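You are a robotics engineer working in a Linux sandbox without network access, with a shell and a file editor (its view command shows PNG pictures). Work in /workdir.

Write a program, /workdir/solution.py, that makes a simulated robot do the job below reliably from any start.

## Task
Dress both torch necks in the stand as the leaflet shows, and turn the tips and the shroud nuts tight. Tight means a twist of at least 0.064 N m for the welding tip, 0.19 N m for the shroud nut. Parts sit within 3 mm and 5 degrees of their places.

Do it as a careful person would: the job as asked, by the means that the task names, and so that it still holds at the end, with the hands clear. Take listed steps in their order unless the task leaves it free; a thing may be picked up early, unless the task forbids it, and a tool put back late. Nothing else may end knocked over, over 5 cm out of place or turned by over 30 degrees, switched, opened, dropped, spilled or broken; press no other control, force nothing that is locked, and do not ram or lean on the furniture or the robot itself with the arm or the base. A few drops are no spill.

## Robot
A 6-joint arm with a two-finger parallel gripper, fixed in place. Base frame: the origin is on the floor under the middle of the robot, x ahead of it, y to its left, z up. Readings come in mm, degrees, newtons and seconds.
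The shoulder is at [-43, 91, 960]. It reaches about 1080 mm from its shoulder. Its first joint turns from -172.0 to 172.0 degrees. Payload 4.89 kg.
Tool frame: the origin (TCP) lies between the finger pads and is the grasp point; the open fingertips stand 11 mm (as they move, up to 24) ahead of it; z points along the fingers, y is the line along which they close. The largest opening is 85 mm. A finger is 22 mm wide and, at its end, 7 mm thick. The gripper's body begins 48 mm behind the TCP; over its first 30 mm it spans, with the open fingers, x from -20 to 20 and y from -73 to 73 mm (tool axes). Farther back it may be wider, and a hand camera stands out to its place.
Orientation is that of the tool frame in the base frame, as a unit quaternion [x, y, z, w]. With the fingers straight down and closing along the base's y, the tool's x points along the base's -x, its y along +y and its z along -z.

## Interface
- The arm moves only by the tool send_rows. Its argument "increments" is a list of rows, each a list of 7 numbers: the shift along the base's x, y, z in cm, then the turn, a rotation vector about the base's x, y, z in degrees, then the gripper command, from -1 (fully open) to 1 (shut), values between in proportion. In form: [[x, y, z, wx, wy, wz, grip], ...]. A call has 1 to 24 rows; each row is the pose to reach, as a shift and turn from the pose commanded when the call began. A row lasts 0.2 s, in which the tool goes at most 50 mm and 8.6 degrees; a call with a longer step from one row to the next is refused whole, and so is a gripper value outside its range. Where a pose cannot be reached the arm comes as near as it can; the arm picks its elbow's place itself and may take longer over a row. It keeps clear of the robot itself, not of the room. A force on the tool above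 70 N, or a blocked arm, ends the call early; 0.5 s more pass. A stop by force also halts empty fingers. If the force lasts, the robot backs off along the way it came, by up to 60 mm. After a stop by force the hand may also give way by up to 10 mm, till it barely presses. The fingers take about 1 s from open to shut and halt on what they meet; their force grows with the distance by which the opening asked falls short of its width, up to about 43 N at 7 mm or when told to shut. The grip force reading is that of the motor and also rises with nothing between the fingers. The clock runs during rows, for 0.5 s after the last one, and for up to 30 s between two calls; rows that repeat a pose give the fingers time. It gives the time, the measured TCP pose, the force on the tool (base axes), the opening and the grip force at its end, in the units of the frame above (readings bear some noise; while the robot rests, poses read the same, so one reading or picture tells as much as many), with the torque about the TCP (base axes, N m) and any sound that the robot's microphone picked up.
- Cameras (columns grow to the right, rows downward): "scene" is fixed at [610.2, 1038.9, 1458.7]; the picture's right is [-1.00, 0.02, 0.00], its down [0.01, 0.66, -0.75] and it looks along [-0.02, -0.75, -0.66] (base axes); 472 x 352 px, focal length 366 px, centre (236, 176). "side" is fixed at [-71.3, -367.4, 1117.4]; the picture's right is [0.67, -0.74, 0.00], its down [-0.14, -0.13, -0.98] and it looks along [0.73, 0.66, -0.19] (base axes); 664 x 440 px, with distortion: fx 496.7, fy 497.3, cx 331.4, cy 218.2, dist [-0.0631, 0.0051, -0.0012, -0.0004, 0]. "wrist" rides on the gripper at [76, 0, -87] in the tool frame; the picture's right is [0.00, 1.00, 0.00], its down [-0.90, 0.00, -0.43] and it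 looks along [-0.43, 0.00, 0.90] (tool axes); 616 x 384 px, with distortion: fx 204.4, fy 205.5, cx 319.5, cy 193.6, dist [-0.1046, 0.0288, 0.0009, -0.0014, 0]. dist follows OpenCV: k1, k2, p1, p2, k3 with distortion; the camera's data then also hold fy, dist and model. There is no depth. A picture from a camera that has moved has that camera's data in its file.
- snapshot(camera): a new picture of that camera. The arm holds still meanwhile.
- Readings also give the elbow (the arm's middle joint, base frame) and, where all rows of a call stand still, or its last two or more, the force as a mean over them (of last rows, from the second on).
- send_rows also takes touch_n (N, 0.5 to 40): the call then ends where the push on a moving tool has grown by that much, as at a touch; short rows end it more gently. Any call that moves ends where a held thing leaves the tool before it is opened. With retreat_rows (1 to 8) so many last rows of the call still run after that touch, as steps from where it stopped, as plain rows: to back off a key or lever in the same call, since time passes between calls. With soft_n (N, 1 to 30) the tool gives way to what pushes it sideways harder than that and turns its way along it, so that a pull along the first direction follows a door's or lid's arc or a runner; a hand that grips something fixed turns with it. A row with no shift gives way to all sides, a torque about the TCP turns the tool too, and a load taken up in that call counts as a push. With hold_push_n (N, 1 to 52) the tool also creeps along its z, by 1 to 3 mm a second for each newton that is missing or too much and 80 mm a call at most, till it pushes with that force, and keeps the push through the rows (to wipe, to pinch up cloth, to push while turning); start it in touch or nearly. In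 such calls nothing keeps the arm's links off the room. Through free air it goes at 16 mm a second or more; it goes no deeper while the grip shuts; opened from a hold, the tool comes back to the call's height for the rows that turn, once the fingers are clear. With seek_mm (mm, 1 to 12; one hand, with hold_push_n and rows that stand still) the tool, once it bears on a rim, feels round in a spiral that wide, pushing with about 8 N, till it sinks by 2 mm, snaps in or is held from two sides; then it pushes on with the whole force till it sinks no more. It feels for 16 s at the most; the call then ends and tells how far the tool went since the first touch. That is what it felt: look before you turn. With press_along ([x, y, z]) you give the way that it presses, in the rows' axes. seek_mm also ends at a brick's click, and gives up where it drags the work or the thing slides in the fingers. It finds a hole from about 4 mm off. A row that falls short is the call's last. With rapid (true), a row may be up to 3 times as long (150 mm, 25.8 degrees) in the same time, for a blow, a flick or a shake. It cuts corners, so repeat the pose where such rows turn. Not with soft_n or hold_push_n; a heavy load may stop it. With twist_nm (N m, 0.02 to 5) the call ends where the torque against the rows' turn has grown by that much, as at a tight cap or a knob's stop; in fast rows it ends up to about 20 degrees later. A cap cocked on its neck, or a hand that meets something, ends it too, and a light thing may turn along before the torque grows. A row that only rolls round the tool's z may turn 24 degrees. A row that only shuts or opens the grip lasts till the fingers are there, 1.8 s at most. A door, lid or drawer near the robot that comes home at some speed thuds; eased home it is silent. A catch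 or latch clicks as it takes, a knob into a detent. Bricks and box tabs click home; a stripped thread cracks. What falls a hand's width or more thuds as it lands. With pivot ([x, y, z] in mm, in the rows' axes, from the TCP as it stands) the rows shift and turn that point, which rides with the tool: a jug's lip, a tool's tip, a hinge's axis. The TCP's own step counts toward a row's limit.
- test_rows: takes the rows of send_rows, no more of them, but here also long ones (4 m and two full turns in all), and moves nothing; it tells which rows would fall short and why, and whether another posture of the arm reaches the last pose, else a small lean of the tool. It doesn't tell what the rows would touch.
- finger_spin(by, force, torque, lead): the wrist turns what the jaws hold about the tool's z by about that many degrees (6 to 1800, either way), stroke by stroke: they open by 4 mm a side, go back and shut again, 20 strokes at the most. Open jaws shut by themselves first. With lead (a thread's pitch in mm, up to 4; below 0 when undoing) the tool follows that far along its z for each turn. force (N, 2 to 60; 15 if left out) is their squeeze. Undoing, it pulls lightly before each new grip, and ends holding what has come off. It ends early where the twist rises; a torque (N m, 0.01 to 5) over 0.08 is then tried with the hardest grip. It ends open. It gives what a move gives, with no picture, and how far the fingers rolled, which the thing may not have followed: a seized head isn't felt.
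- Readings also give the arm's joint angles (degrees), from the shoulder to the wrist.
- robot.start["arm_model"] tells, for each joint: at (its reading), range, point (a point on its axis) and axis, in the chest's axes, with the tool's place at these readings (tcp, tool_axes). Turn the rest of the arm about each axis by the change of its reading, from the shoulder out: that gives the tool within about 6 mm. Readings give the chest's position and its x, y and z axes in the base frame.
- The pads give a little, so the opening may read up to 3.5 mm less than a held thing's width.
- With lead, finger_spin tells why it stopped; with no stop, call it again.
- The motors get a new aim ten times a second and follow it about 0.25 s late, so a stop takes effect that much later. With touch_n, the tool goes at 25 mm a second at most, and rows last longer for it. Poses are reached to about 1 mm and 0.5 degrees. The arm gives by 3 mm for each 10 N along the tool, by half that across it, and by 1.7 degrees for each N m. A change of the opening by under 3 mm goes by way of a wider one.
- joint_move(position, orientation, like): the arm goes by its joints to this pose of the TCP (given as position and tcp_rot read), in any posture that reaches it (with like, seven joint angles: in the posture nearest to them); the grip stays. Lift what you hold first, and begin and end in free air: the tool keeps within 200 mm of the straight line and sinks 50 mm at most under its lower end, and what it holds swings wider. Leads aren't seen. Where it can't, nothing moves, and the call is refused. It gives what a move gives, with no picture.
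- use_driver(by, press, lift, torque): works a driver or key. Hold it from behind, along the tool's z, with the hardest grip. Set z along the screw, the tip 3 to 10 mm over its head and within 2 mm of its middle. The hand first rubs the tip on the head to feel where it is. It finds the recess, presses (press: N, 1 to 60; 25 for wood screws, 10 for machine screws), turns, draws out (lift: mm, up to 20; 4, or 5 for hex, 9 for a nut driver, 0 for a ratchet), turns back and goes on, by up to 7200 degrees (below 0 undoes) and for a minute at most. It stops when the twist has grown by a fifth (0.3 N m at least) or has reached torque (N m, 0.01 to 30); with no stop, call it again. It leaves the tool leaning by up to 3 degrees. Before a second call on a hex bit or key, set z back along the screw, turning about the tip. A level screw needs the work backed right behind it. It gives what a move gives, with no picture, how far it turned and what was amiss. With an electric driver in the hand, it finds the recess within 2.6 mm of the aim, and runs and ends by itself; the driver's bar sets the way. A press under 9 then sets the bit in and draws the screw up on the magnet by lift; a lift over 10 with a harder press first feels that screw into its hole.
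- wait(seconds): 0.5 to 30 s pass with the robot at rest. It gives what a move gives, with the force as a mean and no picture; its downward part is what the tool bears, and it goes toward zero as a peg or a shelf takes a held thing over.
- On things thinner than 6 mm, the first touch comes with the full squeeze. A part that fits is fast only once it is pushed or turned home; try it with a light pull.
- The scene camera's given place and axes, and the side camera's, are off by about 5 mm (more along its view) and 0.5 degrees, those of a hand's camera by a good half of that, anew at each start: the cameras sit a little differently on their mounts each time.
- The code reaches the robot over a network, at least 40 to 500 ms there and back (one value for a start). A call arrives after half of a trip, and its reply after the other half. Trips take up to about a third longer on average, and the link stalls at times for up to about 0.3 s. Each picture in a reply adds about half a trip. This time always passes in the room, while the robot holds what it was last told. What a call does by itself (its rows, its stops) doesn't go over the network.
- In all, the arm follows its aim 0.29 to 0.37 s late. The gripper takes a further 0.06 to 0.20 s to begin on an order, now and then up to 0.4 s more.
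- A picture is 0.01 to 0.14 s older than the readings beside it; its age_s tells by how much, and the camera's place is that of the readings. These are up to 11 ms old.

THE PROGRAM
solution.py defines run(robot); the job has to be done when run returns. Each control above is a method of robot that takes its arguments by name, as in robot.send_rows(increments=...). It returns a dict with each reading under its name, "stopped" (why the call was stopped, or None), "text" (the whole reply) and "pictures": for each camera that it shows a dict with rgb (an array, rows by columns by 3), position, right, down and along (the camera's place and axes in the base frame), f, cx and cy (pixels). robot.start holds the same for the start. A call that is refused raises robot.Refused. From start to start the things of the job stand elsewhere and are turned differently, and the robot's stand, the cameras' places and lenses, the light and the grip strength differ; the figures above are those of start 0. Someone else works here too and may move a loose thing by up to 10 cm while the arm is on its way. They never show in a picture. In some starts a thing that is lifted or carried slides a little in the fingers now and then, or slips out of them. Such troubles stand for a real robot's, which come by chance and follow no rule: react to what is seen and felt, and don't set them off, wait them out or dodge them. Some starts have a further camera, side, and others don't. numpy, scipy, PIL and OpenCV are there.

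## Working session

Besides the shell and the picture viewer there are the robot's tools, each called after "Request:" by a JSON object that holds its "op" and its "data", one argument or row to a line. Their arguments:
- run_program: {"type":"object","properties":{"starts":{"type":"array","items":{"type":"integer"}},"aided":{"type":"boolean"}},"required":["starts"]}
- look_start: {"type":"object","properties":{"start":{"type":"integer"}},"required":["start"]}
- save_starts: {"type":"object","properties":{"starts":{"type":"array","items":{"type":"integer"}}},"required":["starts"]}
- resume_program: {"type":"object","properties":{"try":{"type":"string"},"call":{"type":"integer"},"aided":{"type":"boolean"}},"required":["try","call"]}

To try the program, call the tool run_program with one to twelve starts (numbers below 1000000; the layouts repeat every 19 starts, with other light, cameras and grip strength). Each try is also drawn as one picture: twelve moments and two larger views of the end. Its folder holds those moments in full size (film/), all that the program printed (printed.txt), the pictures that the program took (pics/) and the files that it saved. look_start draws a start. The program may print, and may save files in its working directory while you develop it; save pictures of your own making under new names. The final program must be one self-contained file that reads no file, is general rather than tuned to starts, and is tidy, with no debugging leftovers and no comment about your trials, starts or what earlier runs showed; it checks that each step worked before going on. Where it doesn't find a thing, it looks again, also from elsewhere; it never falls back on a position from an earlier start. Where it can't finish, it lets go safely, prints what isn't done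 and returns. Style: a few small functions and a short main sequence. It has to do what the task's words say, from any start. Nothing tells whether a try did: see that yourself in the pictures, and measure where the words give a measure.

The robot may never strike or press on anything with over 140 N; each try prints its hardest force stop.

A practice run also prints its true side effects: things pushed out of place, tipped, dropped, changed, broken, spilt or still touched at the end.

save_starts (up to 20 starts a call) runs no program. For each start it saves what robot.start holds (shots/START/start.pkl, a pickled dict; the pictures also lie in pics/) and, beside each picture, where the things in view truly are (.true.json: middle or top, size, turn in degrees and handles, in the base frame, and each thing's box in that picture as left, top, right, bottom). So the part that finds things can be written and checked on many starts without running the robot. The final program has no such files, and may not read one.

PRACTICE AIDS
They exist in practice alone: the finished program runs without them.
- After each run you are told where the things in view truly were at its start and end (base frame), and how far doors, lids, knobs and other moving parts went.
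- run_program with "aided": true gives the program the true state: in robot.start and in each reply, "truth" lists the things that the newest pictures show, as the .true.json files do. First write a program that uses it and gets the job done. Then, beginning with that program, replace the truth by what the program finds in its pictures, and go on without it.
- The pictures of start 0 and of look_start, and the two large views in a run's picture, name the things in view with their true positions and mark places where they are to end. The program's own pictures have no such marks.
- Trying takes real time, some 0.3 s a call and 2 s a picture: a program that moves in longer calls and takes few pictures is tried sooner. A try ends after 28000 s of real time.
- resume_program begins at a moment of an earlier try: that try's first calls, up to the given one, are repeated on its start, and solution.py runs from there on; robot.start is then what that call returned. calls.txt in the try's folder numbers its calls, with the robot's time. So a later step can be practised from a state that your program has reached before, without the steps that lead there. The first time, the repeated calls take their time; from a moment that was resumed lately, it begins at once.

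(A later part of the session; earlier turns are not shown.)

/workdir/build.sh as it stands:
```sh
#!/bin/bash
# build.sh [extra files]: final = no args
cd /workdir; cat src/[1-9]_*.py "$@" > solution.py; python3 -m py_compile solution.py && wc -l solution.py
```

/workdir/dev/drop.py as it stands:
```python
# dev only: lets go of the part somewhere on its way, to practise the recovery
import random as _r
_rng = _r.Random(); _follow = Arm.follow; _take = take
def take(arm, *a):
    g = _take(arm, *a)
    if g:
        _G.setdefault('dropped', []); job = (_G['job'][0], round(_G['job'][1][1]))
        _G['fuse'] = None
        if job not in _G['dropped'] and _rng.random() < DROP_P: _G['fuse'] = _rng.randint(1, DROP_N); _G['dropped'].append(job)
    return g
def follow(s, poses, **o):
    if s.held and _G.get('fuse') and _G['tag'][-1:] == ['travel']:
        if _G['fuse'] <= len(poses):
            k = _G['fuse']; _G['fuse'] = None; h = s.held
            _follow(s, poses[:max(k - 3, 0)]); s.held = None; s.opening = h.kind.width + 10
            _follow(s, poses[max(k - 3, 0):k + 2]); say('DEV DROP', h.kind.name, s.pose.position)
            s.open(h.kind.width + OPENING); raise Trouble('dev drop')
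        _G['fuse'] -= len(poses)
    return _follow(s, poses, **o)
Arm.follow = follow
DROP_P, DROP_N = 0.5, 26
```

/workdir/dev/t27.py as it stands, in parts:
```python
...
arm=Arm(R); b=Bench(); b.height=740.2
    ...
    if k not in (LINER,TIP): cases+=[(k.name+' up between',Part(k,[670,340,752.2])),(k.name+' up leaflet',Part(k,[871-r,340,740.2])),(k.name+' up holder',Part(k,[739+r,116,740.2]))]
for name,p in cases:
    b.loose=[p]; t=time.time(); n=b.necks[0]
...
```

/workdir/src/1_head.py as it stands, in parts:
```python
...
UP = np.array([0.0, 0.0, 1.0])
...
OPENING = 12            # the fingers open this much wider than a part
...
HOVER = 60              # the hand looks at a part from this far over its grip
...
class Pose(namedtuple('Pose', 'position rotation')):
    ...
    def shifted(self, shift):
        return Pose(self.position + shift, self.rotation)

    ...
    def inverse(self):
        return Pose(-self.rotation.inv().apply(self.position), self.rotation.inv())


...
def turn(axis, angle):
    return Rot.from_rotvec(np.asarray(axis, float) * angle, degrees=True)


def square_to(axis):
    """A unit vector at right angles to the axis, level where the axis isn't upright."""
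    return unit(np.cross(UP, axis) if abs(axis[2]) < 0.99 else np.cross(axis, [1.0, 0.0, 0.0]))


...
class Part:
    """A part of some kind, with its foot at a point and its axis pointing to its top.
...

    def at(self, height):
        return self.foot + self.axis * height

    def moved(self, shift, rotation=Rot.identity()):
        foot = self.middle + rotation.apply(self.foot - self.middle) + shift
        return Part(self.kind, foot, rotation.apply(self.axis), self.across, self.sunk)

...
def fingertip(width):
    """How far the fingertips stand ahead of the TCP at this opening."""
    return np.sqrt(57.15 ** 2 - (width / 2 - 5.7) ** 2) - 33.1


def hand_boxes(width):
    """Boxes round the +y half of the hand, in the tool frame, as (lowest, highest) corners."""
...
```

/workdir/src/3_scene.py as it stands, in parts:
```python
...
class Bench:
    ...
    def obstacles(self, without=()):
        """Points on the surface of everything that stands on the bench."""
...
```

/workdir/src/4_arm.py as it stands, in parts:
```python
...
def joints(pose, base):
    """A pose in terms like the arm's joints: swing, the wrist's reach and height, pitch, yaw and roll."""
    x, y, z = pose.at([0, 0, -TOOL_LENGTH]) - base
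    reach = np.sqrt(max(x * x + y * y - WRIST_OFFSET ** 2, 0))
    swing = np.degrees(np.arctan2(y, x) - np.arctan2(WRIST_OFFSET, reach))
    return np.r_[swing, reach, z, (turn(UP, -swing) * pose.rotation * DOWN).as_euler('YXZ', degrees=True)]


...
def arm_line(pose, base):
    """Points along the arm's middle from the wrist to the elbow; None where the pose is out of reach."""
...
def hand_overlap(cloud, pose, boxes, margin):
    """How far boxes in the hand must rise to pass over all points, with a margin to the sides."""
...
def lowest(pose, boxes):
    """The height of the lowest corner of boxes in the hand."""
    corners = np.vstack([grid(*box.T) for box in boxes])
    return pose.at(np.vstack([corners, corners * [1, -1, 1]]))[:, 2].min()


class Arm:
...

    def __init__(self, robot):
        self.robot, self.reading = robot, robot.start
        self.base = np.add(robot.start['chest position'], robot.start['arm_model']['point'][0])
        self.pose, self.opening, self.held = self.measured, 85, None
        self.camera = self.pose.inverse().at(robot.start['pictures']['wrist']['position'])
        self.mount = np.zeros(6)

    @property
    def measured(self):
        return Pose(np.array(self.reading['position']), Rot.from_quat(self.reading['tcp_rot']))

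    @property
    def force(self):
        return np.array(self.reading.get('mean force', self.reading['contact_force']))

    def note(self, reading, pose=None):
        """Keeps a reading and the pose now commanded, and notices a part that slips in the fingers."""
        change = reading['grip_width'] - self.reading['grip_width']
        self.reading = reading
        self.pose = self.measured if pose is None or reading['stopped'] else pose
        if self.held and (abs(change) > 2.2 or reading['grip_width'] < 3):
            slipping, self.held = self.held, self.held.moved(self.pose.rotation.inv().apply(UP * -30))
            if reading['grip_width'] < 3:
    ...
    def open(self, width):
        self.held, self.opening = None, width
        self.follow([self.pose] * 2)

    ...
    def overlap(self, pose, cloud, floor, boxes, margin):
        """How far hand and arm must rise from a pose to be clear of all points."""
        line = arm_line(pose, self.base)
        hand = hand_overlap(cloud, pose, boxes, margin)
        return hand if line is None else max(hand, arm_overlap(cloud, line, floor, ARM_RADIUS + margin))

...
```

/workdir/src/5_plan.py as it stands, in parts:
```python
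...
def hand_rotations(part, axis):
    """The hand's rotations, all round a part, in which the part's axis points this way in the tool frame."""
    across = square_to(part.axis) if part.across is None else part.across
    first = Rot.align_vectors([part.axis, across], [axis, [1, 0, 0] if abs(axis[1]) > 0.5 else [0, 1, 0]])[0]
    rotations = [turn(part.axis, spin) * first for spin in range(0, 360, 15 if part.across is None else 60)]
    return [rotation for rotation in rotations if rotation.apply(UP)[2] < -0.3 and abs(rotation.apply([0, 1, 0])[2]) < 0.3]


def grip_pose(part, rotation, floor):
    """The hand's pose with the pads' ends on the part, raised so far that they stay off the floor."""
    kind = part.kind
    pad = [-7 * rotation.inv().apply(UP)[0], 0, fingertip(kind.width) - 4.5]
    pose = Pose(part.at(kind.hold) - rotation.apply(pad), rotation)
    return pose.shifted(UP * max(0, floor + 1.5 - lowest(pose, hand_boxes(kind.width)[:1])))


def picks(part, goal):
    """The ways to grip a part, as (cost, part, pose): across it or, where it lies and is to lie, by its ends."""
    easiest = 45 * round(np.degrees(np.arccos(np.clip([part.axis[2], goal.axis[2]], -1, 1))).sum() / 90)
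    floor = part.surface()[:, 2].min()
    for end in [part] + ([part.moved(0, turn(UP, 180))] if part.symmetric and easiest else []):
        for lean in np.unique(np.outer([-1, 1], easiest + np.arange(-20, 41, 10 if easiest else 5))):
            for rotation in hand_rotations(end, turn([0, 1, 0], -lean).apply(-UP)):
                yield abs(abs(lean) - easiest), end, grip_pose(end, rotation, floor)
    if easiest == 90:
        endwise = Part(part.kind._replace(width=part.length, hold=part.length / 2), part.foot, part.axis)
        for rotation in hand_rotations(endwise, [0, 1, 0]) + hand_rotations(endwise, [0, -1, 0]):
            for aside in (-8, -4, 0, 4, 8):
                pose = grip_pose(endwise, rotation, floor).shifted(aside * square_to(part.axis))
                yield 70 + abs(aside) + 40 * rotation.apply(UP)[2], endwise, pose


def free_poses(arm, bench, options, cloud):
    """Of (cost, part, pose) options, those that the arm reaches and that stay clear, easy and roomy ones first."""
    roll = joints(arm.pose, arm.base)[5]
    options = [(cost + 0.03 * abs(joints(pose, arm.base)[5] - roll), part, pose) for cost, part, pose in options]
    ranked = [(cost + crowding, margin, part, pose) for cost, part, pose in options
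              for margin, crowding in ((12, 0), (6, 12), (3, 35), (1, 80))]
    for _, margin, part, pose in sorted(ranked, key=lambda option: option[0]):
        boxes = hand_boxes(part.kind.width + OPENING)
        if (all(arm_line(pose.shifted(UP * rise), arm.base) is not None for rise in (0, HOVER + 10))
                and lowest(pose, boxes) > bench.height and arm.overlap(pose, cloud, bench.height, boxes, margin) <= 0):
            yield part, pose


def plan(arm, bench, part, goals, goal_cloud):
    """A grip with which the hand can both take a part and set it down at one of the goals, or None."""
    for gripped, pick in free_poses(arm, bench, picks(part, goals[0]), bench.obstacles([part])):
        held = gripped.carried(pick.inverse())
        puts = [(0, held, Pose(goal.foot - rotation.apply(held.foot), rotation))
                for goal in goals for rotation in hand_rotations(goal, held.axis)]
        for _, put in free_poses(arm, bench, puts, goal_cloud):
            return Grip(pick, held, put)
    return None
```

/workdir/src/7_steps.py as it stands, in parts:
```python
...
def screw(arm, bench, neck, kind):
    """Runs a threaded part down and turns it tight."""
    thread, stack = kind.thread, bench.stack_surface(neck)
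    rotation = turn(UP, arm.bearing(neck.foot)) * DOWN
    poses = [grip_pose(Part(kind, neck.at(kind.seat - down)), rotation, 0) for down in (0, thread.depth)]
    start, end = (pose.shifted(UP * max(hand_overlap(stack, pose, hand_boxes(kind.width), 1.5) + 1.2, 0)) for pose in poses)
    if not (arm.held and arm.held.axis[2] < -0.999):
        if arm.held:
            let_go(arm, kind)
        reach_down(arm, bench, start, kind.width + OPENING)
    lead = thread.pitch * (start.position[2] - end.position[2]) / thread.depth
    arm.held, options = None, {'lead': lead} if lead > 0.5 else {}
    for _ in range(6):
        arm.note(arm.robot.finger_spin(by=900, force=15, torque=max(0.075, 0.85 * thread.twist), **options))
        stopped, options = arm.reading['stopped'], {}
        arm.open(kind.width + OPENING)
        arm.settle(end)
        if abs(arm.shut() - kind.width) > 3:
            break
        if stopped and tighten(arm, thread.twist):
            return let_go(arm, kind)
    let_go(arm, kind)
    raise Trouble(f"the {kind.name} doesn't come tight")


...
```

```bash
cd /workdir; python3 - <<'E'
p='src/5_plan.py'; s=open(p).read()
a=s.index('def picks'); b=s.index('def plan(')
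s=s[:a]+'''def picks(part, goal):
    """The ways to grip a part, as (cost, part, pose): across it or, where it lies and is to lie, by its ends."""
    easiest = 45 * round(np.degrees(np.arccos(np.clip([part.axis[2], goal.axis[2]], -1, 1))).sum() / 90)
    ends = [part] + ([part.moved(0, turn(UP, 180))] if part.symmetric and easiest else [])
    leans = np.unique(np.outer([-1, 1], easiest + np.arange(-20, 41, 10 if easiest else 5)))
    ways = [(abs(abs(lean) - easiest), end, rotation) for end in ends for lean in leans
            for rotation in hand_rotations(end, turn([0, 1, 0], -lean).apply(-UP))]
    if easiest == 90:
        endwise = Part(part.kind._replace(width=part.length, hold=part.length / 2), part.foot, part.axis)
        ways += [(70 + 40 * rotation.apply(UP)[2], endwise, rotation)
                 for side in (-1, 1) for rotation in hand_rotations(endwise, [0, side, 0])]
    for cost, gripped, rotation in ways:
        pose = grip_pose(gripped, rotation, part.bottom)
        for aside in (0, -4, 4, -8, 8) if gripped.kind is not part.kind else (0, -5, 5) if easiest == 0 else (0,):
            yield cost + 5 * abs(aside), gripped, pose.shifted(aside * square_to(rotation.apply([0, 1, 0])))


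def is_clear(arm, bench, pose, width, cloud, margin):
    """Whether the arm reaches a pose from above, and keeps a margin to all points there."""
    boxes = hand_boxes(width + OPENING)
    return (hand_overlap(cloud, pose, boxes, margin) <= 0 and lowest(pose, boxes) > bench.height
            and all(arm_line(pose.shifted(UP * rise), arm.base) is not None for rise in (0, HOVER + 10))
            and arm.overlap(pose, cloud, bench.height, boxes, margin) <= 0)


def free_poses(arm, bench, options, cloud):
    """Of (cost, part, pose) options, those that are clear, easy and roomy ones first."""
    roll, left = joints(arm.pose, arm.base)[5], dict(enumerate(options))
    costs = [cost + 0.03 * abs(joints(pose, arm.base)[5] - roll) for cost, _, pose in left.values()]
    ranked = [(cost + crowding, margin, i) for i, cost in enumerate(costs) for margin, crowding in ((12, 0), (6, 12), (3, 35), (1, 80))]
    for _, margin, i in sorted(ranked):
        if i in left:
            _, part, pose = left[i]
            if not is_clear(arm, bench, pose, part.kind.width, cloud, 1):
                del left[i]
            elif is_clear(arm, bench, pose, part.kind.width, cloud, margin):
                yield left.pop(i)[1:]


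'''+s[b:]
open(p,'w').write(s)
p='src/1_head.py'; s=open(p).read()
s=s.replace('''    def at(self, height):
        return self.foot + self.axis * height
''','''    @property
    def bottom(self):
        """The height of its lowest point."""
        return min(self.at(h)[2] - r * np.hypot(*self.axis[:2]) for r, h in self.kind.outer if h >= self.sunk)

    def at(self, height):
        return self.foot + self.axis * height
''')
open(p,'w').write(s)
p='src/7_steps.py'; s=open(p).read()
s=s.replace("if not (arm.held and arm.held.axis[2] < -0.999):","if not (arm.held and all(abs(arm.held.at(height)[0]) < 1 for height in (0, 40))):")
open(p,'w').write(s)
E
OMP_NUM_THREADS=1 timeout 570 python3 dev/t27.py
```

```text
liner by block               layout ([0.0, 1.0, -0.0], 56, 30) 8s
neck liner leaflet           layout ([-0.0, 1.0, -0.0], 56, 2) 6s
neck liner block             layout ([-0.0, 1.0, -0.0], 56, 45) 6s
neck liner between           direct ([-0.82, -0.0, -0.57], 8, 36) 4s
neck liner between2          NONE None 8s
neck liner plate             layout ([-0.0, 1.0, -0.0], 56, 45) 9s
neck liner holder            NONE None 5s
insulator ring leaflet       layout ([0.0, 1.0, 0.0], 14, 0) 7s
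insulator ring block         layout ([0.0, 1.0, -0.0], 14, 30) 13s
insulator ring between       NONE None 12s
insulator ring between2      NONE None 12s
insulator ring plate         layout ([-0.0, 1.0, -0.0], 14, 45) 13s
insulator ring holder        layout ([0.0, 1.0, 0.0], 14, 15) 8s
insulator ring up between    NONE None 106s
insulator ring up leaflet    direct ([0.0, 0.0, -1.0], 22, 0) 1s
insulator ring up holder     direct ([0.26, 0.0, -0.97], 22, 15) 24s
gas diffuser leaflet         layout ([0.0, 1.0, 0.0], 20, 0) 8s
gas diffuser block           layout ([0.0, 1.0, -0.0], 20, 30) 13s
gas diffuser between         NONE None 12s
gas diffuser between2        NONE None 12s
gas diffuser plate           layout ([-0.0, 1.0, -0.0], 20, 45) 14s
gas diffuser holder          layout ([0.0, 1.0, 0.0], 20, 15) 7s
gas diffuser up between      NONE None 101s
gas diffuser up leaflet      direct ([0.0, 0.0, -1.0], 22, 0) 1s
gas diffuser up holder       direct ([0.26, 0.0, -0.97], 22, 15) 24s
welding tip leaflet          layout ([0.0, 1.0, 0.0], 41, 0) 6s
welding tip block            layout ([0.0, 1.0, -0.0], 41, 30) 13s
welding tip between          NONE None 8s
welding tip between2         NONE None 8s
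welding tip plate            layout ([-0.0, 1.0, -0.0], 41, 45) 9s
welding tip holder           NONE None 5s
spatter guard leaflet        layout ([0.0, 1.0, 0.0], 14, 0) 5s
spatter guard block          layout ([0.0, 1.0, -0.0], 14, 30) 12s
spatter guard between        NONE None 12s
spatter guard between2       NONE None 12s
spatter guard plate          layout ([-0.0, 1.0, -0.0], 14, 45) 13s
spatter guard holder         layout ([0.0, 1.0, 0.0], 14, 15) 8s
```

```bash
cd /workdir; python3 - <<'E'
p='src/5_plan.py'; s=open(p).read()
s=s.replace('''    first = Rot.align_vectors([part.axis, across], [axis, [1, 0, 0] if abs(axis[1]) > 0.5 else [0, 1, 0]])[0]
    rotations = [turn(part.axis, spin) * first for spin in range(0, 360, 15 if part.across is None else 60)]
''','''    side, step = ([1, 0, 0], 5) if abs(axis[1]) > 0.5 else ([0, 1, 0], 15 if part.across is None else 60)
    first = Rot.align_vectors([part.axis, across], [axis, side])[0]
    rotations = [turn(part.axis, spin) * first for spin in range(0, 360, step)]
''')
a=s.index('def picks'); b=s.index('def is_clear(')
s=s[:a]+'''def picks_across(part, goal):
    """The ways to grip a part across its axis, as (cost, part, pose). The hand leans so as to serve the goal too."""
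    easiest = 45 * round(np.degrees(np.arccos(np.clip([part.axis[2], goal.axis[2]], -1, 1))).sum() / 90)
    for end in [part] + ([part.moved(0, turn(UP, 180))] if part.symmetric and easiest else []):
        for lean in np.unique(np.outer([-1, 1], easiest + np.arange(-20, 41, 10 if easiest else 5))):
            for rotation in hand_rotations(end, turn([0, 1, 0], -lean).apply(-UP)):
                pose, way = grip_pose(end, rotation, part.bottom), square_to(rotation.apply([0, 1, 0]))
                for aside in (0,) if easiest else (0, -5, 5):
                    yield abs(abs(lean) - easiest) + 5 * abs(aside), end, pose.shifted(aside * way)


def picks_endwise(part):
    """The ways to grip a lying part by its two ends, for when it has rolled up against something."""
    part = Part(part.kind._replace(width=part.length, hold=part.length / 2), part.foot, part.axis)
    reach = fingertip(part.length) + min(part.kind.outer)[0] - 2.5
    for rotation in hand_rotations(part, [0, 1, 0]) + hand_rotations(part, [0, -1, 0]):
        for aside in range(-8, 9, 2):
            pose = grip_pose(part, rotation, part.bottom).shifted(aside * square_to(part.axis))
            if pose.inverse().at(part.middle)[2] < reach:
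                yield 70 + 40 * rotation.apply(UP)[2] + 2 * abs(aside), part, pose


'''+s[b:]
s=s.replace('''    for gripped, pick in free_poses(arm, bench, picks(part, goals[0]), bench.obstacles([part])):
''','''    picks = [*picks_across(part, goals[0]), *(picks_endwise(part) if goals[0].axis[2] < 0.7 else [])]
    for gripped, pick in free_poses(arm, bench, picks, bench.obstacles([part])):
''')
open(p,'w').write(s)
E
sed -i "s/^for name,p in cases:/for name,p in [c for c in cases if eval(sys.argv[1])]:/" dev/t27.py
OMP_NUM_THREADS=1 timeout 570 python3 dev/t27.py "c[1].kind in (LINER,TIP) or (c[1].kind in (SHROUD,NUT) and 'up b' not in c[0])"
```

```text
liner by block               layout ([0.0, 1.0, -0.0], 56, 30) 14s
neck liner leaflet           layout ([-0.0, 1.0, -0.0], 56, 2) 9s
neck liner block             layout ([0.0, 1.0, -0.0], 56, 35) 19s
neck liner between           direct ([-0.82, -0.0, -0.57], 8, 36) 4s
neck liner between2          NONE None 13s
neck liner plate             layout ([-0.0, 1.0, -0.0], 56, 2) 13s
neck liner holder            NONE None 8s
welding tip leaflet          layout ([0.0, 1.0, 0.0], 41, 0) 13s
welding tip block            layout ([0.0, 1.0, -0.0], 41, 30) 41s
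welding tip between          NONE None 25s
welding tip between2         NONE None 27s
welding tip plate            layout ([0.0, 1.0, 0.0], 41, 0) 30s
welding tip holder           NONE None 12s
gas shroud leaflet           layout ([-0.0, 1.0, -0.0], 73, 2) 4s
gas shroud block             layout ([-0.0, 1.0, -0.0], 73, 30) 6s
gas shroud between           NONE None 27s
gas shroud between2          NONE None 28s
gas shroud plate             layout ([-1.0, 0.0, 0.0], 29, 15) 4s
gas shroud holder            layout ([-0.0, 1.0, -0.0], 73, 2) 13s
gas shroud up leaflet        direct ([0.0, 0.0, -1.0], 29, 0) 1s
gas shroud up holder         direct ([-0.09, 0.0, -1.0], 29, 5) 3s
shroud nut leaflet           direct ([-0.82, 0.0, -0.57], 41, 38) 4s
shroud nut block             layout ([0.0, 1.0, 0.0], 15, 15) 10s
shroud nut between           NONE None 20s
shroud nut between2          NONE None 16s
shroud nut plate             direct ([-0.91, 0.0, -0.42], 41, 29) 3s
shroud nut holder            layout ([0.0, 1.0, 0.0], 15, 0) 5s
shroud nut up leaflet        direct ([0.0, 0.0, -1.0], 41, 0) 0s
shroud nut up holder         direct ([0.26, 0.0, -0.97], 41, 15) 4s
```

```bash
cd /workdir; sed -i 's/DROP_P, DROP_N = 0.5, 26/DROP_P, DROP_N = 0.4, 26/' dev/drop.py; ./build.sh dev/hooks.py dev/drop.py; rm -rf runs/00* runs/01[0-5]*/views.pk
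```

```text
1260 solution.py
```

Request:
{"op": "run_program", "data": {
  "starts": [41,42,46,47,53,56,57,58],
  "aided": true
}}

```text
start 41: the program ran to its end; ended at 181 s after 78 calls; force stops 0; side effects: none; picture: runs/023_start41/film.png
truly, at the start (base frame, mm): neck liner middle [941.0, 36.0, 772.0], turned -94.0 degrees; insulator ring middle [761.0, 346.0, 747.0], turned -62.0 degrees; gas diffuser middle [634.0, 481.0, 750.0], turned 159.0 degrees; spatter guard middle [678.0, 297.0, 747.0], turned -119.0 degrees; gas shroud middle [720.0, -4.0, 776.0], turned 5.0 degrees; neck liner middle [938.0, -9.0, 772.0], turned -94.0 degrees; insulator ring middle [958.0, 488.0, 747.0], turned 99.0 degrees; gas diffuser middle [688.0, 193.0, 750.0], turned -48.0 degrees; spatter guard middle [904.0, 282.0, 747.0], turned 45.0 degrees; gas shroud middle [569.0, 2.0, 776.0], turned 8.0 degrees; welding tip middle [935.0, -54.0, 802.0], turned -4.0 degrees; shroud nut middle [814.0, -184.0, 748.0], turned -178.0 degrees; welding tip middle [932.0, -99.0, 802.0], turned -4.0 degrees; shroud nut middle [887.0, -255.0, 748.0], turned -17.0 degrees
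truly, at the end (base frame, mm): neck liner middle [820.0, 260.0, 840.0], turned -82.0 degrees; insulator ring middle [761.0, 346.0, 747.0], turned -62.0 degrees; gas diffuser middle [634.0, 481.0, 750.0], turned 159.0 degrees; spatter guard middle [678.0, 297.0, 747.0], turned -119.0 degrees; gas shroud middle [720.0, -4.0, 776.0], turned 5.0 degrees; neck liner middle [938.0, -9.0, 772.0], turned -94.0 degrees; insulator ring middle [958.0, 488.0, 747.0], turned 99.0 degrees; gas diffuser middle [688.0, 193.0, 750.0], turned -48.0 degrees; spatter guard middle [904.0, 282.0, 747.0], turned 45.0 degrees; gas shroud middle [569.0, 2.0, 776.0], turned 8.0 degrees; welding tip middle [935.0, -54.0, 802.0], turned -4.0 degrees; shroud nut middle [814.0, -184.0, 748.0], turned -178.0 degrees; welding tip middle [932.0, -99.0, 802.0], turned -4.0 degrees; shroud nut middle [887.0, -255.0, 748.0], turned -17.0 degrees; leaflet middle [1079.0, 201.0, 873.0], turned -91.0 degrees; tip holder middle [937.0, -32.0, 764.0], turned -94.0 degrees

start 42: the program ran to its end; ended at 531 s after 197 calls; force stops 0; side effects: none; picture: runs/023_start42/film.png
truly, at the start (base frame, mm): neck liner middle [839.0, 235.0, 772.0], turned -107.0 degrees; insulator ring middle [623.0, 449.0, 747.0], turned -6.0 degrees; gas diffuser middle [762.0, 702.0, 750.0], turned -89.0 degrees; spatter guard middle [760.0, 623.0, 747.0], turned 5.0 degrees; gas shroud middle [531.0, 76.0, 776.0], turned -42.0 degrees; neck liner middle [826.0, 192.0, 772.0], turned -107.0 degrees; insulator ring middle [525.0, 532.0, 747.0], turned 108.0 degrees; gas diffuser middle [751.0, 552.0, 750.0], turned -110.0 degrees; spatter guard middle [564.0, 604.0, 747.0], turned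 -112.0 degrees; gas shroud middle [638.0, -4.0, 776.0], turned 81.0 degrees; welding tip middle [813.0, 149.0, 802.0], turned -17.0 degrees; shroud nut middle [660.0, 248.0, 748.0], turned -114.0 degrees; welding tip middle [800.0, 106.0, 802.0], turned -17.0 degrees; shroud nut middle [807.0, 18.0, 748.0], turned 131.0 degrees
truly, at the end (base frame, mm): neck liner middle [790.0, 345.0, 768.0], turned -86.0 degrees; insulator ring middle [623.0, 449.0, 747.0], turned -6.0 degrees; gas diffuser middle [762.0, 702.0, 750.0], turned -89.0 degrees; spatter guard middle [760.0, 623.0, 747.0], turned 5.0 degrees; gas shroud middle [531.0, 76.0, 776.0], turned -42.0 degrees; neck liner middle [720.0, 460.0, 840.0], turned -88.0 degrees; insulator ring middle [525.0, 532.0, 747.0], turned 108.0 degrees; gas diffuser middle [751.0, 552.0, 750.0], turned -110.0 degrees; spatter guard middle [564.0, 604.0, 747.0], turned -112.0 degrees; gas shroud middle [638.0, -4.0, 776.0], turned 81.0 degrees; welding tip middle [813.0, 149.0, 802.0], turned -17.0 degrees; shroud nut middle [660.0, 248.0, 748.0], turned -114.0 degrees; welding tip middle [800.0, 106.0, 802.0], turned -17.0 degrees; shroud nut middle [807.0, 18.0, 748.0], turned 131.0 degrees; leaflet middle [997.0, 382.0, 873.0], turned -90.0 degrees; tip holder middle [820.0, 170.0, 764.0], turned -107.0 degrees

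start 46: the program ran to its end; ended at 305 s after 119 calls; force stops 0; side effects: none; picture: runs/023_start46/film.png
truly, at the start (base frame, mm): neck liner middle [835.0, 9.0, 772.0], turned -104.0 degrees; insulator ring middle [875.0, 115.0, 747.0], turned -107.0 degrees; gas diffuser middle [902.0, 213.0, 750.0], turned 118.0 degrees; spatter guard middle [678.0, 298.0, 747.0], turned 84.0 degrees; gas shroud middle [956.0, -190.0, 776.0], turned 103.0 degrees; neck liner middle [825.0, -35.0, 772.0], turned -104.0 degrees; insulator ring middle [850.0, 268.0, 747.0], turned 10.0 degrees; gas diffuser middle [799.0, 379.0, 750.0], turned 19.0 degrees; spatter guard middle [724.0, 409.0, 747.0], turned 122.0 degrees; gas shroud middle [699.0, -119.0, 776.0], turned 77.0 degrees; welding tip middle [814.0, -78.0, 802.0], turned -14.0 degrees; shroud nut middle [685.0, 42.0, 748.0], turned -148.0 degrees; welding tip middle [804.0, -122.0, 802.0], turned -14.0 degrees; shroud nut middle [651.0, -58.0, 748.0], turned 161.0 degrees
truly, at the end (base frame, mm): neck liner middle [829.0, 66.0, 743.0], turned 179.0 degrees; insulator ring middle [875.0, 115.0, 747.0], turned -107.0 degrees; gas diffuser middle [902.0, 213.0, 750.0], turned 118.0 degrees; spatter guard middle [678.0, 298.0, 747.0], turned 84.0 degrees; gas shroud middle [956.0, -190.0, 776.0], turned 103.0 degrees; neck liner middle [770.0, 260.0, 840.0], turned -54.0 degrees; insulator ring middle [850.0, 268.0, 747.0], turned 10.0 degrees; gas diffuser middle [799.0, 379.0, 750.0], turned 19.0 degrees; spatter guard middle [724.0, 409.0, 747.0], turned 122.0 degrees; gas shroud middle [699.0, -119.0, 776.0], turned 77.0 degrees; welding tip middle [814.0, -78.0, 802.0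], turned -14.0 degrees; shroud nut middle [685.0, 42.0, 748.0], turned -148.0 degrees; welding tip middle [804.0, -122.0, 802.0], turned -14.0 degrees; shroud nut middle [651.0, -58.0, 748.0], turned 161.0 degrees; leaflet middle [1044.0, 262.0, 873.0], turned -86.0 degrees; tip holder middle [819.0, -57.0, 764.0], turned -104.0 degrees

start 47: the program ran to its end; ended at 188 s after 78 calls; force stops 0; side effects: none; picture: runs/023_start47/film.png
truly, at the start (base frame, mm): neck liner middle [881.0, 44.0, 772.0], turned -103.0 degrees; insulator ring middle [904.0, 344.0, 747.0], turned -2.0 degrees; gas diffuser middle [894.0, 254.0, 750.0], turned 52.0 degrees; spatter guard middle [586.0, 279.0, 747.0], turned -35.0 degrees; gas shroud middle [683.0, -55.0, 776.0], turned 165.0 degrees; neck liner middle [872.0, 0.0, 772.0], turned -103.0 degrees; insulator ring middle [686.0, 330.0, 747.0], turned 172.0 degrees; gas diffuser middle [830.0, 459.0, 750.0], turned 159.0 degrees; spatter guard middle [664.0, 191.0, 747.0], turned 37.0 degrees; gas shroud middle [695.0, 38.0, 776.0], turned 27.0 degrees; welding tip middle [862.0, -44.0, 802.0], turned -13.0 degrees; shroud nut middle [672.0, 123.0, 748.0], turned -49.0 degrees; welding tip middle [852.0, -88.0, 802.0], turned -13.0 degrees; shroud nut middle [659.0, 265.0, 748.0], turned 143.0 degrees
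truly, at the end (base frame, mm): neck liner middle [770.0, 310.0, 840.0], turned -94.0 degrees; insulator ring middle [904.0, 344.0, 747.0], turned -2.0 degrees; gas diffuser middle [894.0, 254.0, 750.0], turned 52.0 degrees; spatter guard middle [586.0, 279.0, 747.0], turned -35.0 degrees; gas shroud middle [683.0, -55.0, 776.0], turned 165.0 degrees; neck liner middle [871.0, 0.0, 772.0], turned -102.0 degrees; insulator ring middle [686.0, 330.0, 747.0], turned 172.0 degrees; gas diffuser middle [830.0, 459.0, 750.0], turned 159.0 degrees; spatter guard middle [664.0, 191.0, 747.0], turned 37.0 degrees; gas shroud middle [695.0, 38.0, 776.0], turned 27.0 degrees; welding tip middle [861.0, -44.0, 802.0], turned -12.0 degrees; shroud nut middle [672.0, 123.0, 748.0], turned -49.0 degrees; welding tip middle [852.0, -88.0, 802.0], turned -12.0 degrees; shroud nut middle [659.0, 265.0, 748.0], turned 143.0 degrees; leaflet middle [1053.0, 288.0, 873.0], turned -92.0 degrees; tip holder middle [866.0, -22.0, 764.0], turned -102.0 degrees

start 53: the program ran to its end; ended at 308 s after 117 calls; force stops 0; side effects: none; picture: runs/023_start53/film.png
truly, at the start (base frame, mm): neck liner middle [759.0, 58.0, 772.0], turned -74.0 degrees; insulator ring middle [803.0, 419.0, 747.0], turned 28.0 degrees; gas diffuser middle [674.0, 460.0, 750.0], turned 165.0 degrees; spatter guard middle [804.0, 629.0, 747.0], turned 141.0 degrees; gas shroud middle [576.0, 265.0, 776.0], turned -15.0 degrees; insulator ring middle [624.0, 482.0, 747.0], turned 139.0 degrees; gas diffuser middle [576.0, 363.0, 750.0], turned 2.0 degrees; spatter guard middle [831.0, 271.0, 747.0], turned 130.0 degrees; gas shroud middle [862.0, -115.0, 776.0], turned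 -105.0 degrees; welding tip middle [784.0, -28.0, 802.0], turned 16.0 degrees; shroud nut middle [634.0, 182.0, 748.0], turned 37.0 degrees; welding tip middle [797.0, -71.0, 802.0], turned 16.0 degrees; shroud nut middle [831.0, 332.0, 748.0], turned -176.0 degrees
truly, at the end (base frame, mm): neck liner middle [720.0, 360.0, 840.0], turned -51.0 degrees; insulator ring middle [803.0, 419.0, 747.0], turned 28.0 degrees; gas diffuser middle [674.0, 460.0, 750.0], turned 165.0 degrees; spatter guard middle [804.0, 629.0, 747.0], turned 141.0 degrees; gas shroud middle [576.0, 265.0, 776.0], turned -15.0 degrees; insulator ring middle [624.0, 482.0, 747.0], turned 139.0 degrees; gas diffuser middle [576.0, 363.0, 750.0], turned 2.0 degrees; spatter guard middle [831.0, 271.0, 747.0], turned 130.0 degrees; gas shroud middle [862.0, -115.0, 776.0], turned -105.0 degrees; welding tip middle [784.0, -28.0, 802.0], turned 16.0 degrees; shroud nut middle [634.0, 182.0, 748.0], turned 37.0 degrees; welding tip middle [797.0, -71.0, 802.0], turned 16.0 degrees; shroud nut middle [831.0, 332.0, 748.0], turned -176.0 degrees; leaflet middle [994.0, 359.0, 873.0], turned -86.0 degrees; tip holder middle [778.0, -6.0, 764.0], turned -74.0 degrees

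start 56: the program ran to its end; ended at 200 s after 79 calls; force stops 0; side effects: none; picture: runs/023_start56/film.png
truly, at the start (base frame, mm): insulator ring middle [608.0, 295.0, 747.0], turned 53.0 degrees; gas diffuser middle [704.0, 485.0, 750.0], turned -103.0 degrees; spatter guard middle [618.0, 458.0, 747.0], turned 31.0 degrees; gas shroud middle [662.0, 83.0, 776.0], turned -93.0 degrees; insulator ring middle [552.0, 407.0, 747.0], turned 166.0 degrees; gas diffuser middle [748.0, 462.0, 750.0], turned -165.0 degrees; spatter guard middle [810.0, 87.0, 747.0], turned -52.0 degrees; gas shroud middle [695.0, -57.0, 776.0], turned 52.0 degrees; welding tip middle [778.0, -58.0, 802.0], turned 7.0 degrees; shroud nut middle [603.0, -100.0, 748.0], turned -173.0 degrees; welding tip middle [784.0, -103.0, 802.0], turned 7.0 degrees; shroud nut middle [553.0, -19.0, 748.0], turned 16.0 degrees; tip holder middle [775.0, -36.0, 764.0], turned -83.0 degrees
truly, at the end (base frame, mm): neck liner middle [720.0, 310.0, 840.0], turned -59.0 degrees; insulator ring middle [608.0, 295.0, 747.0], turned 53.0 degrees; gas diffuser middle [704.0, 485.0, 750.0], turned -103.0 degrees; spatter guard middle [618.0, 458.0, 747.0], turned 31.0 degrees; gas shroud middle [662.0, 83.0, 776.0], turned -93.0 degrees; insulator ring middle [552.0, 407.0, 747.0], turned 166.0 degrees; gas diffuser middle [748.0, 462.0, 750.0], turned -165.0 degrees; gas shroud middle [695.0, -57.0, 776.0], turned 52.0 degrees; welding tip middle [778.0, -58.0, 802.0], turned 7.0 degrees; shroud nut middle [603.0, -100.0, 748.0], turned -173.0 degrees; welding tip middle [784.0, -103.0, 802.0], turned 7.0 degrees; shroud nut middle [553.0, -19.0, 748.0], turned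 16.0 degrees; leaflet middle [974.0, 294.0, 873.0], turned -89.0 degrees; tip holder middle [775.0, -36.0, 764.0], turned -83.0 degrees

start 57: the program ran to its end; ended at 303 s after 117 calls; force stops 0; side effects: none; picture: runs/023_start57/film.png
truly, at the start (base frame, mm): neck liner middle [783.0, 133.0, 772.0], turned -100.0 degrees; insulator ring middle [703.0, 456.0, 747.0], turned -88.0 degrees; gas diffuser middle [823.0, 457.0, 750.0], turned 125.0 degrees; spatter guard middle [623.0, 614.0, 747.0], turned 158.0 degrees; gas shroud middle [658.0, 51.0, 776.0], turned 113.0 degrees; neck liner middle [776.0, 89.0, 772.0], turned -100.0 degrees; insulator ring middle [579.0, 495.0, 747.0], turned -117.0 degrees; gas diffuser middle [909.0, 380.0, 750.0], turned -148.0 degrees; spatter guard middle [854.0, 538.0, 747.0], turned -115.0 degrees; gas shroud middle [637.0, 158.0, 776.0], turned 102.0 degrees; welding tip middle [768.0, 44.0, 802.0], turned -10.0 degrees; shroud nut middle [710.0, 238.0, 748.0], turned -173.0 degrees; welding tip middle [760.0, 0.0, 802.0], turned -10.0 degrees; shroud nut middle [867.0, -111.0, 748.0], turned -176.0 degrees
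truly, at the end (base frame, mm): neck liner middle [719.0, 289.0, 743.0], turned -162.0 degrees; insulator ring middle [703.0, 456.0, 747.0], turned -88.0 degrees; gas diffuser middle [823.0, 457.0, 750.0], turned 125.0 degrees; spatter guard middle [623.0, 614.0, 747.0], turned 158.0 degrees; gas shroud middle [658.0, 51.0, 776.0], turned 113.0 degrees; neck liner middle [820.0, 360.0, 840.0], turned -89.0 degrees; insulator ring middle [579.0, 495.0, 747.0], turned -117.0 degrees; gas diffuser middle [909.0, 380.0, 750.0], turned -148.0 degrees; spatter guard middle [854.0, 538.0, 747.0], turned -115.0 degrees; gas shroud middle [637.0, 158.0, 776.0], turned 102.0 degrees; welding tip middle [768.0, 44.0, 802.0], turned -10.0 degrees; shroud nut middle [710.0, 238.0, 748.0], turned -173.0 degrees; welding tip middle [760.0, 0.0, 802.0], turned -10.0 degrees; shroud nut middle [867.0, -111.0, 748.0], turned -176.0 degrees; tip holder middle [772.0, 67.0, 764.0], turned -100.0 degrees; leaflet middle [1088.0, 273.0, 873.0], turned -95.0 degrees

start 58: the program ran to its end; ended at 874 s after 292 calls; force stops 0; side effects: none; picture: runs/023_start58/film.png
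truly, at the start (base frame, mm): insulator ring middle [628.0, 290.0, 747.0], turned 137.0 degrees; gas diffuser middle [833.0, 330.0, 750.0], turned -179.0 degrees; spatter guard middle [544.0, 357.0, 747.0], turned -47.0 degrees; gas shroud middle [781.0, 280.0, 776.0], turned 46.0 degrees; insulator ring middle [634.0, 376.0, 747.0], turned -80.0 degrees; gas diffuser middle [818.0, 383.0, 750.0], turned -59.0 degrees; spatter guard middle [475.0, 436.0, 747.0], turned -62.0 degrees; gas shroud middle [804.0, 148.0, 776.0], turned 66.0 degrees; welding tip middle [823.0, -41.0, 802.0], turned 16.0 degrees; shroud nut middle [629.0, -112.0, 748.0], turned -56.0 degrees; welding tip middle [836.0, -84.0, 802.0], turned 16.0 degrees; shroud nut middle [780.0, -168.0, 748.0], turned -51.0 degrees; tip holder middle [817.0, -19.0, 764.0], turned -74.0 degrees
truly, at the end (base frame, mm): insulator ring middle [628.0, 290.0, 747.0], turned 137.0 degrees; gas diffuser middle [833.0, 330.0, 750.0], turned -179.0 degrees; spatter guard middle [544.0, 357.0, 747.0], turned -47.0 degrees; gas shroud middle [781.0, 280.0, 776.0], turned 46.0 degrees; neck liner middle [720.0, 310.0, 840.0], turned -26.0 degrees; insulator ring middle [634.0, 376.0, 747.0], turned -80.0 degrees; gas diffuser middle [818.0, 383.0, 750.0], turned -59.0 degrees; spatter guard middle [475.0, 436.0, 747.0], turned -62.0 degrees; gas shroud middle [804.0, 148.0, 776.0], turned 66.0 degrees; welding tip middle [823.0, -41.0, 802.0], turned 16.0 degrees; shroud nut middle [629.0, -112.0, 748.0], turned -56.0 degrees; welding tip middle [836.0, -84.0, 802.0], turned 16.0 degrees; shroud nut middle [780.0, -168.0, 748.0], turned -51.0 degrees; leaflet middle [996.0, 223.0, 873.0], turned -95.0 degrees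; tip holder middle [817.0, -19.0, 764.0], turned -74.0 degrees
```

```bash
cd /workdir; tail -5 runs/023_start41/log.txt; for s in 42 58; do head -32 runs/023_start$s/log.txt | tail -29 | cut -c1-170; done
```

```text
  File "solution.py", line 1189, in w
    if after: after(r, *a, **k)
              ~~~~~^^^^^^^^^^^^
TypeError: <lambda>() got an unexpected keyword argument 'from_here'

 124.6  plan axis [ 0.  0. -1.] w 8 roll 113 125
 149.0   match 0.64 neck liner [838.6 235.4 771.8] ax [0. 0. 1.] TRUE d=[-0.4  0.4 -0.2] tilt 0
 149.0  plan axis [ 0.  0. -1.] w 8 roll 113 110
 167.2 DEV DROP neck liner [762.2  397.49 861.95]
 169.2 PRINT Trying again: dev drop.
 179.9   on neck False
 210.3 search neck liner True [(0.41, [787.0, 91.0, 743.0], 0.0), (0.34, [915.0, 169.0, 743.0], 0.0), (0.15, [675.0, 233.0, 743.0], 0.0), (0.13, [699.0, 467.0, 786.0], 0.
 249.7   belief 0.00 neck liner [773.9 103.  791.1] ax [-0.25 -0.96  0.07] TRUE d=[-52.1 -89.   19.1] tilt 0
 289.8   belief 0.15 neck liner [691.8 463.3 776.8] ax [-0.01 -0.99  0.16] TRUE d=[-98.2 118.3   8.8] tilt 0
 323.2   belief 0.00 neck liner [693.  329.7 787.4] ax [ 0.01 -1.   -0.04] TRUE d=[-97.  -15.3  19.4] tilt 0
 349.4   belief 0.15 neck liner [673.3 236.1 752.3] ax [ 0.84  0.48 -0.26] TRUE d=[-152.7   44.1  -19.7] tilt 0
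 406.9 search neck liner True [(0.44, [902.0, 194.0, 743.0], 0.0), (0.09, [764.0, 722.0, 743.0], 0.0), (0.09, [715.0, 362.0, 786.0], 0.0), (0.07, [789.0, 26.0, 743.0], 0.
 453.4   belief 0.46 neck liner [902.1 200.9 747.1] ax [ 0.04 -1.   -0.08] TRUE d=[ 76.1   8.9 -24.9] tilt 0
 453.4 add True neck liner [902.1 200.9 747.1] ax [ 0.04 -1.   -0.08] TRUE d=[ 76.1   8.9 -24.9] tilt 0
 453.4  plan axis [ 0.  0. -1.] w 8 roll -124 -115
 466.1   match 0.65 neck liner [825.5 191.2 771.8] ax [0. 0. 1.] TRUE d=[-0.5 -0.8 -0.2] tilt 0
 466.1  plan axis [ 0.  0. -1.] w 8 roll -124 -130
 493.6   held [0. 0. 0.] TRUE d=[-0.6 -1.1 -1. ] tilt 0
 497.5   entered [0. 0.] F [-0.16 -0.08  0.02]
 502.8   lowered [719.8 459.8 900.6] F [-0.3 -1.1  1. ]
 530.6 EXC Traceback (most recent call last):
  File "solution.py", line 1238, in run
    try: _run(_Robot(robot)); say('END real %.0f' % (_t.time() - _G['t0']))
         ~~~~^^^^^^^^^^^^^^^
  File "solution.py", line 1157, in run
    fit_part(arm, bench, kind, neck)
    ~~~~~~~~^^^^^^^^^^^^^^^^^^^^^^^^
  File "solution.py", line 1232, in fit_part
    _G['job'] = (kind.name, neck.foot); say('##', kind.name, 'real %.0f' % (_t.time() - _G['t0'])); return _fit_part(arm, bench, kind, neck)
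 137.7  plan axis [ 0.  0. -1.] w 8 roll 127 120
 165.8   match 0.61 neck liner [797.9  46.  772. ] ax [0. 0. 1.] TRUE d=[-1.1  1.   0. ] tilt 0
 165.8  plan axis [ 0.  0. -1.] w 8 roll 127 120
 180.2 DEV DROP neck liner [797.94  45.99 850.37]
 182.4 PRINT Trying again: dev drop.
 198.2   on neck False
 231.3 search neck liner True [(0.19, [798.0, 45.0, 772.0], 1.0), (0.17, [733.0, 345.0, 787.0], 0.0), (0.15, [705.0, 392.0, 744.0], 0.0), (0.15, [707.0, 343.0, 787.0], 0.
 268.2   belief 0.20 neck liner [799.1  45.7 773.2] ax [-0.03 -0.01  1.  ] TRUE d=[ 0.1 -0.3  1.2] tilt 0
 314.1   belief 0.00 neck liner [730.5 345.8 754.3] ax [ 0.93  0.36 -0.02] 
 351.9   belief 0.00 neck liner [713.5 338.8 758.7] ax [-0.99  0.02  0.1 ] 
 386.3   belief 0.00 neck liner [714.4 373.8 747. ] ax [-0.98  0.02  0.19] 
 448.8 search neck liner True [(0.27, [702.0, 180.0, 787.0], 0.0), (0.2, [690.0, 164.0, 787.0], 0.0), (0.2, [919.0, 426.0, 744.0], 0.0), (0.19, [692.0, 209.0, 787.0], 0.0
 507.4   belief 0.04 neck liner [691.5 181.7 777.1] ax [-0. -1. -0.] TRUE d=[-107.5  135.7    5.1] tilt 0
 543.9   belief 0.00 neck liner [674.5 164.6 747.6] ax [-0.14  0.97  0.19] 
 587.1   belief 0.12 neck liner [695.8 192.1 764.3] ax [ 0.06  0.97 -0.22] TRUE d=[-103.2  146.1   -7.7] tilt 0
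 633.1   belief 0.00 neck liner [671.2 212.1 747. ] ax [-0.01  0.99  0.14] 
 692.7 search neck liner True [(0.28, [935.0, 452.0, 744.0], 0.0), (0.22, [831.0, 340.0, 744.0], 0.0), (0.18, [779.0, 210.0, 744.0], 0.0), (0.12, [730.0, 220.0, 787.0], 0
 752.6   belief 0.01 neck liner [766.5 194.3 752.2] ax [ 0.01 -0.99 -0.12] TRUE d=[-32.5 148.3 -19.8] tilt 0
 795.9   belief 0.00 neck liner [735.4 218.6 759.5] ax [ 1.   -0.01 -0.05] 
 795.9  plan axis [ 0.  0. -1.] w 8 roll 115 120
 813.6   match 0.59 neck liner [810.6   2.7 772. ] ax [0. 0. 1.] TRUE d=[-0.4  0.7  0. ] tilt 0
 813.6  plan axis [ 0.  0. -1.] w 8 roll 115 120
 847.1   held [0. 0. 0.] TRUE d=[-0.6  0.8 -0.2] tilt 0
 852.1   entered [0. 0.] F [-0.17 -0.33 -0.09]
 858.4   lowered [718.9 310.1 901.3] F [0.  0.1 0.6]
 873.5 EXC Traceback (most recent call last):
  File "solution.py", line 1238, in run
    try: _run(_Robot(robot)); say('END real %.0f' % (_t.time() - _G['t0']))
         ~~~~^^^^^^^^^^^^^^^
```

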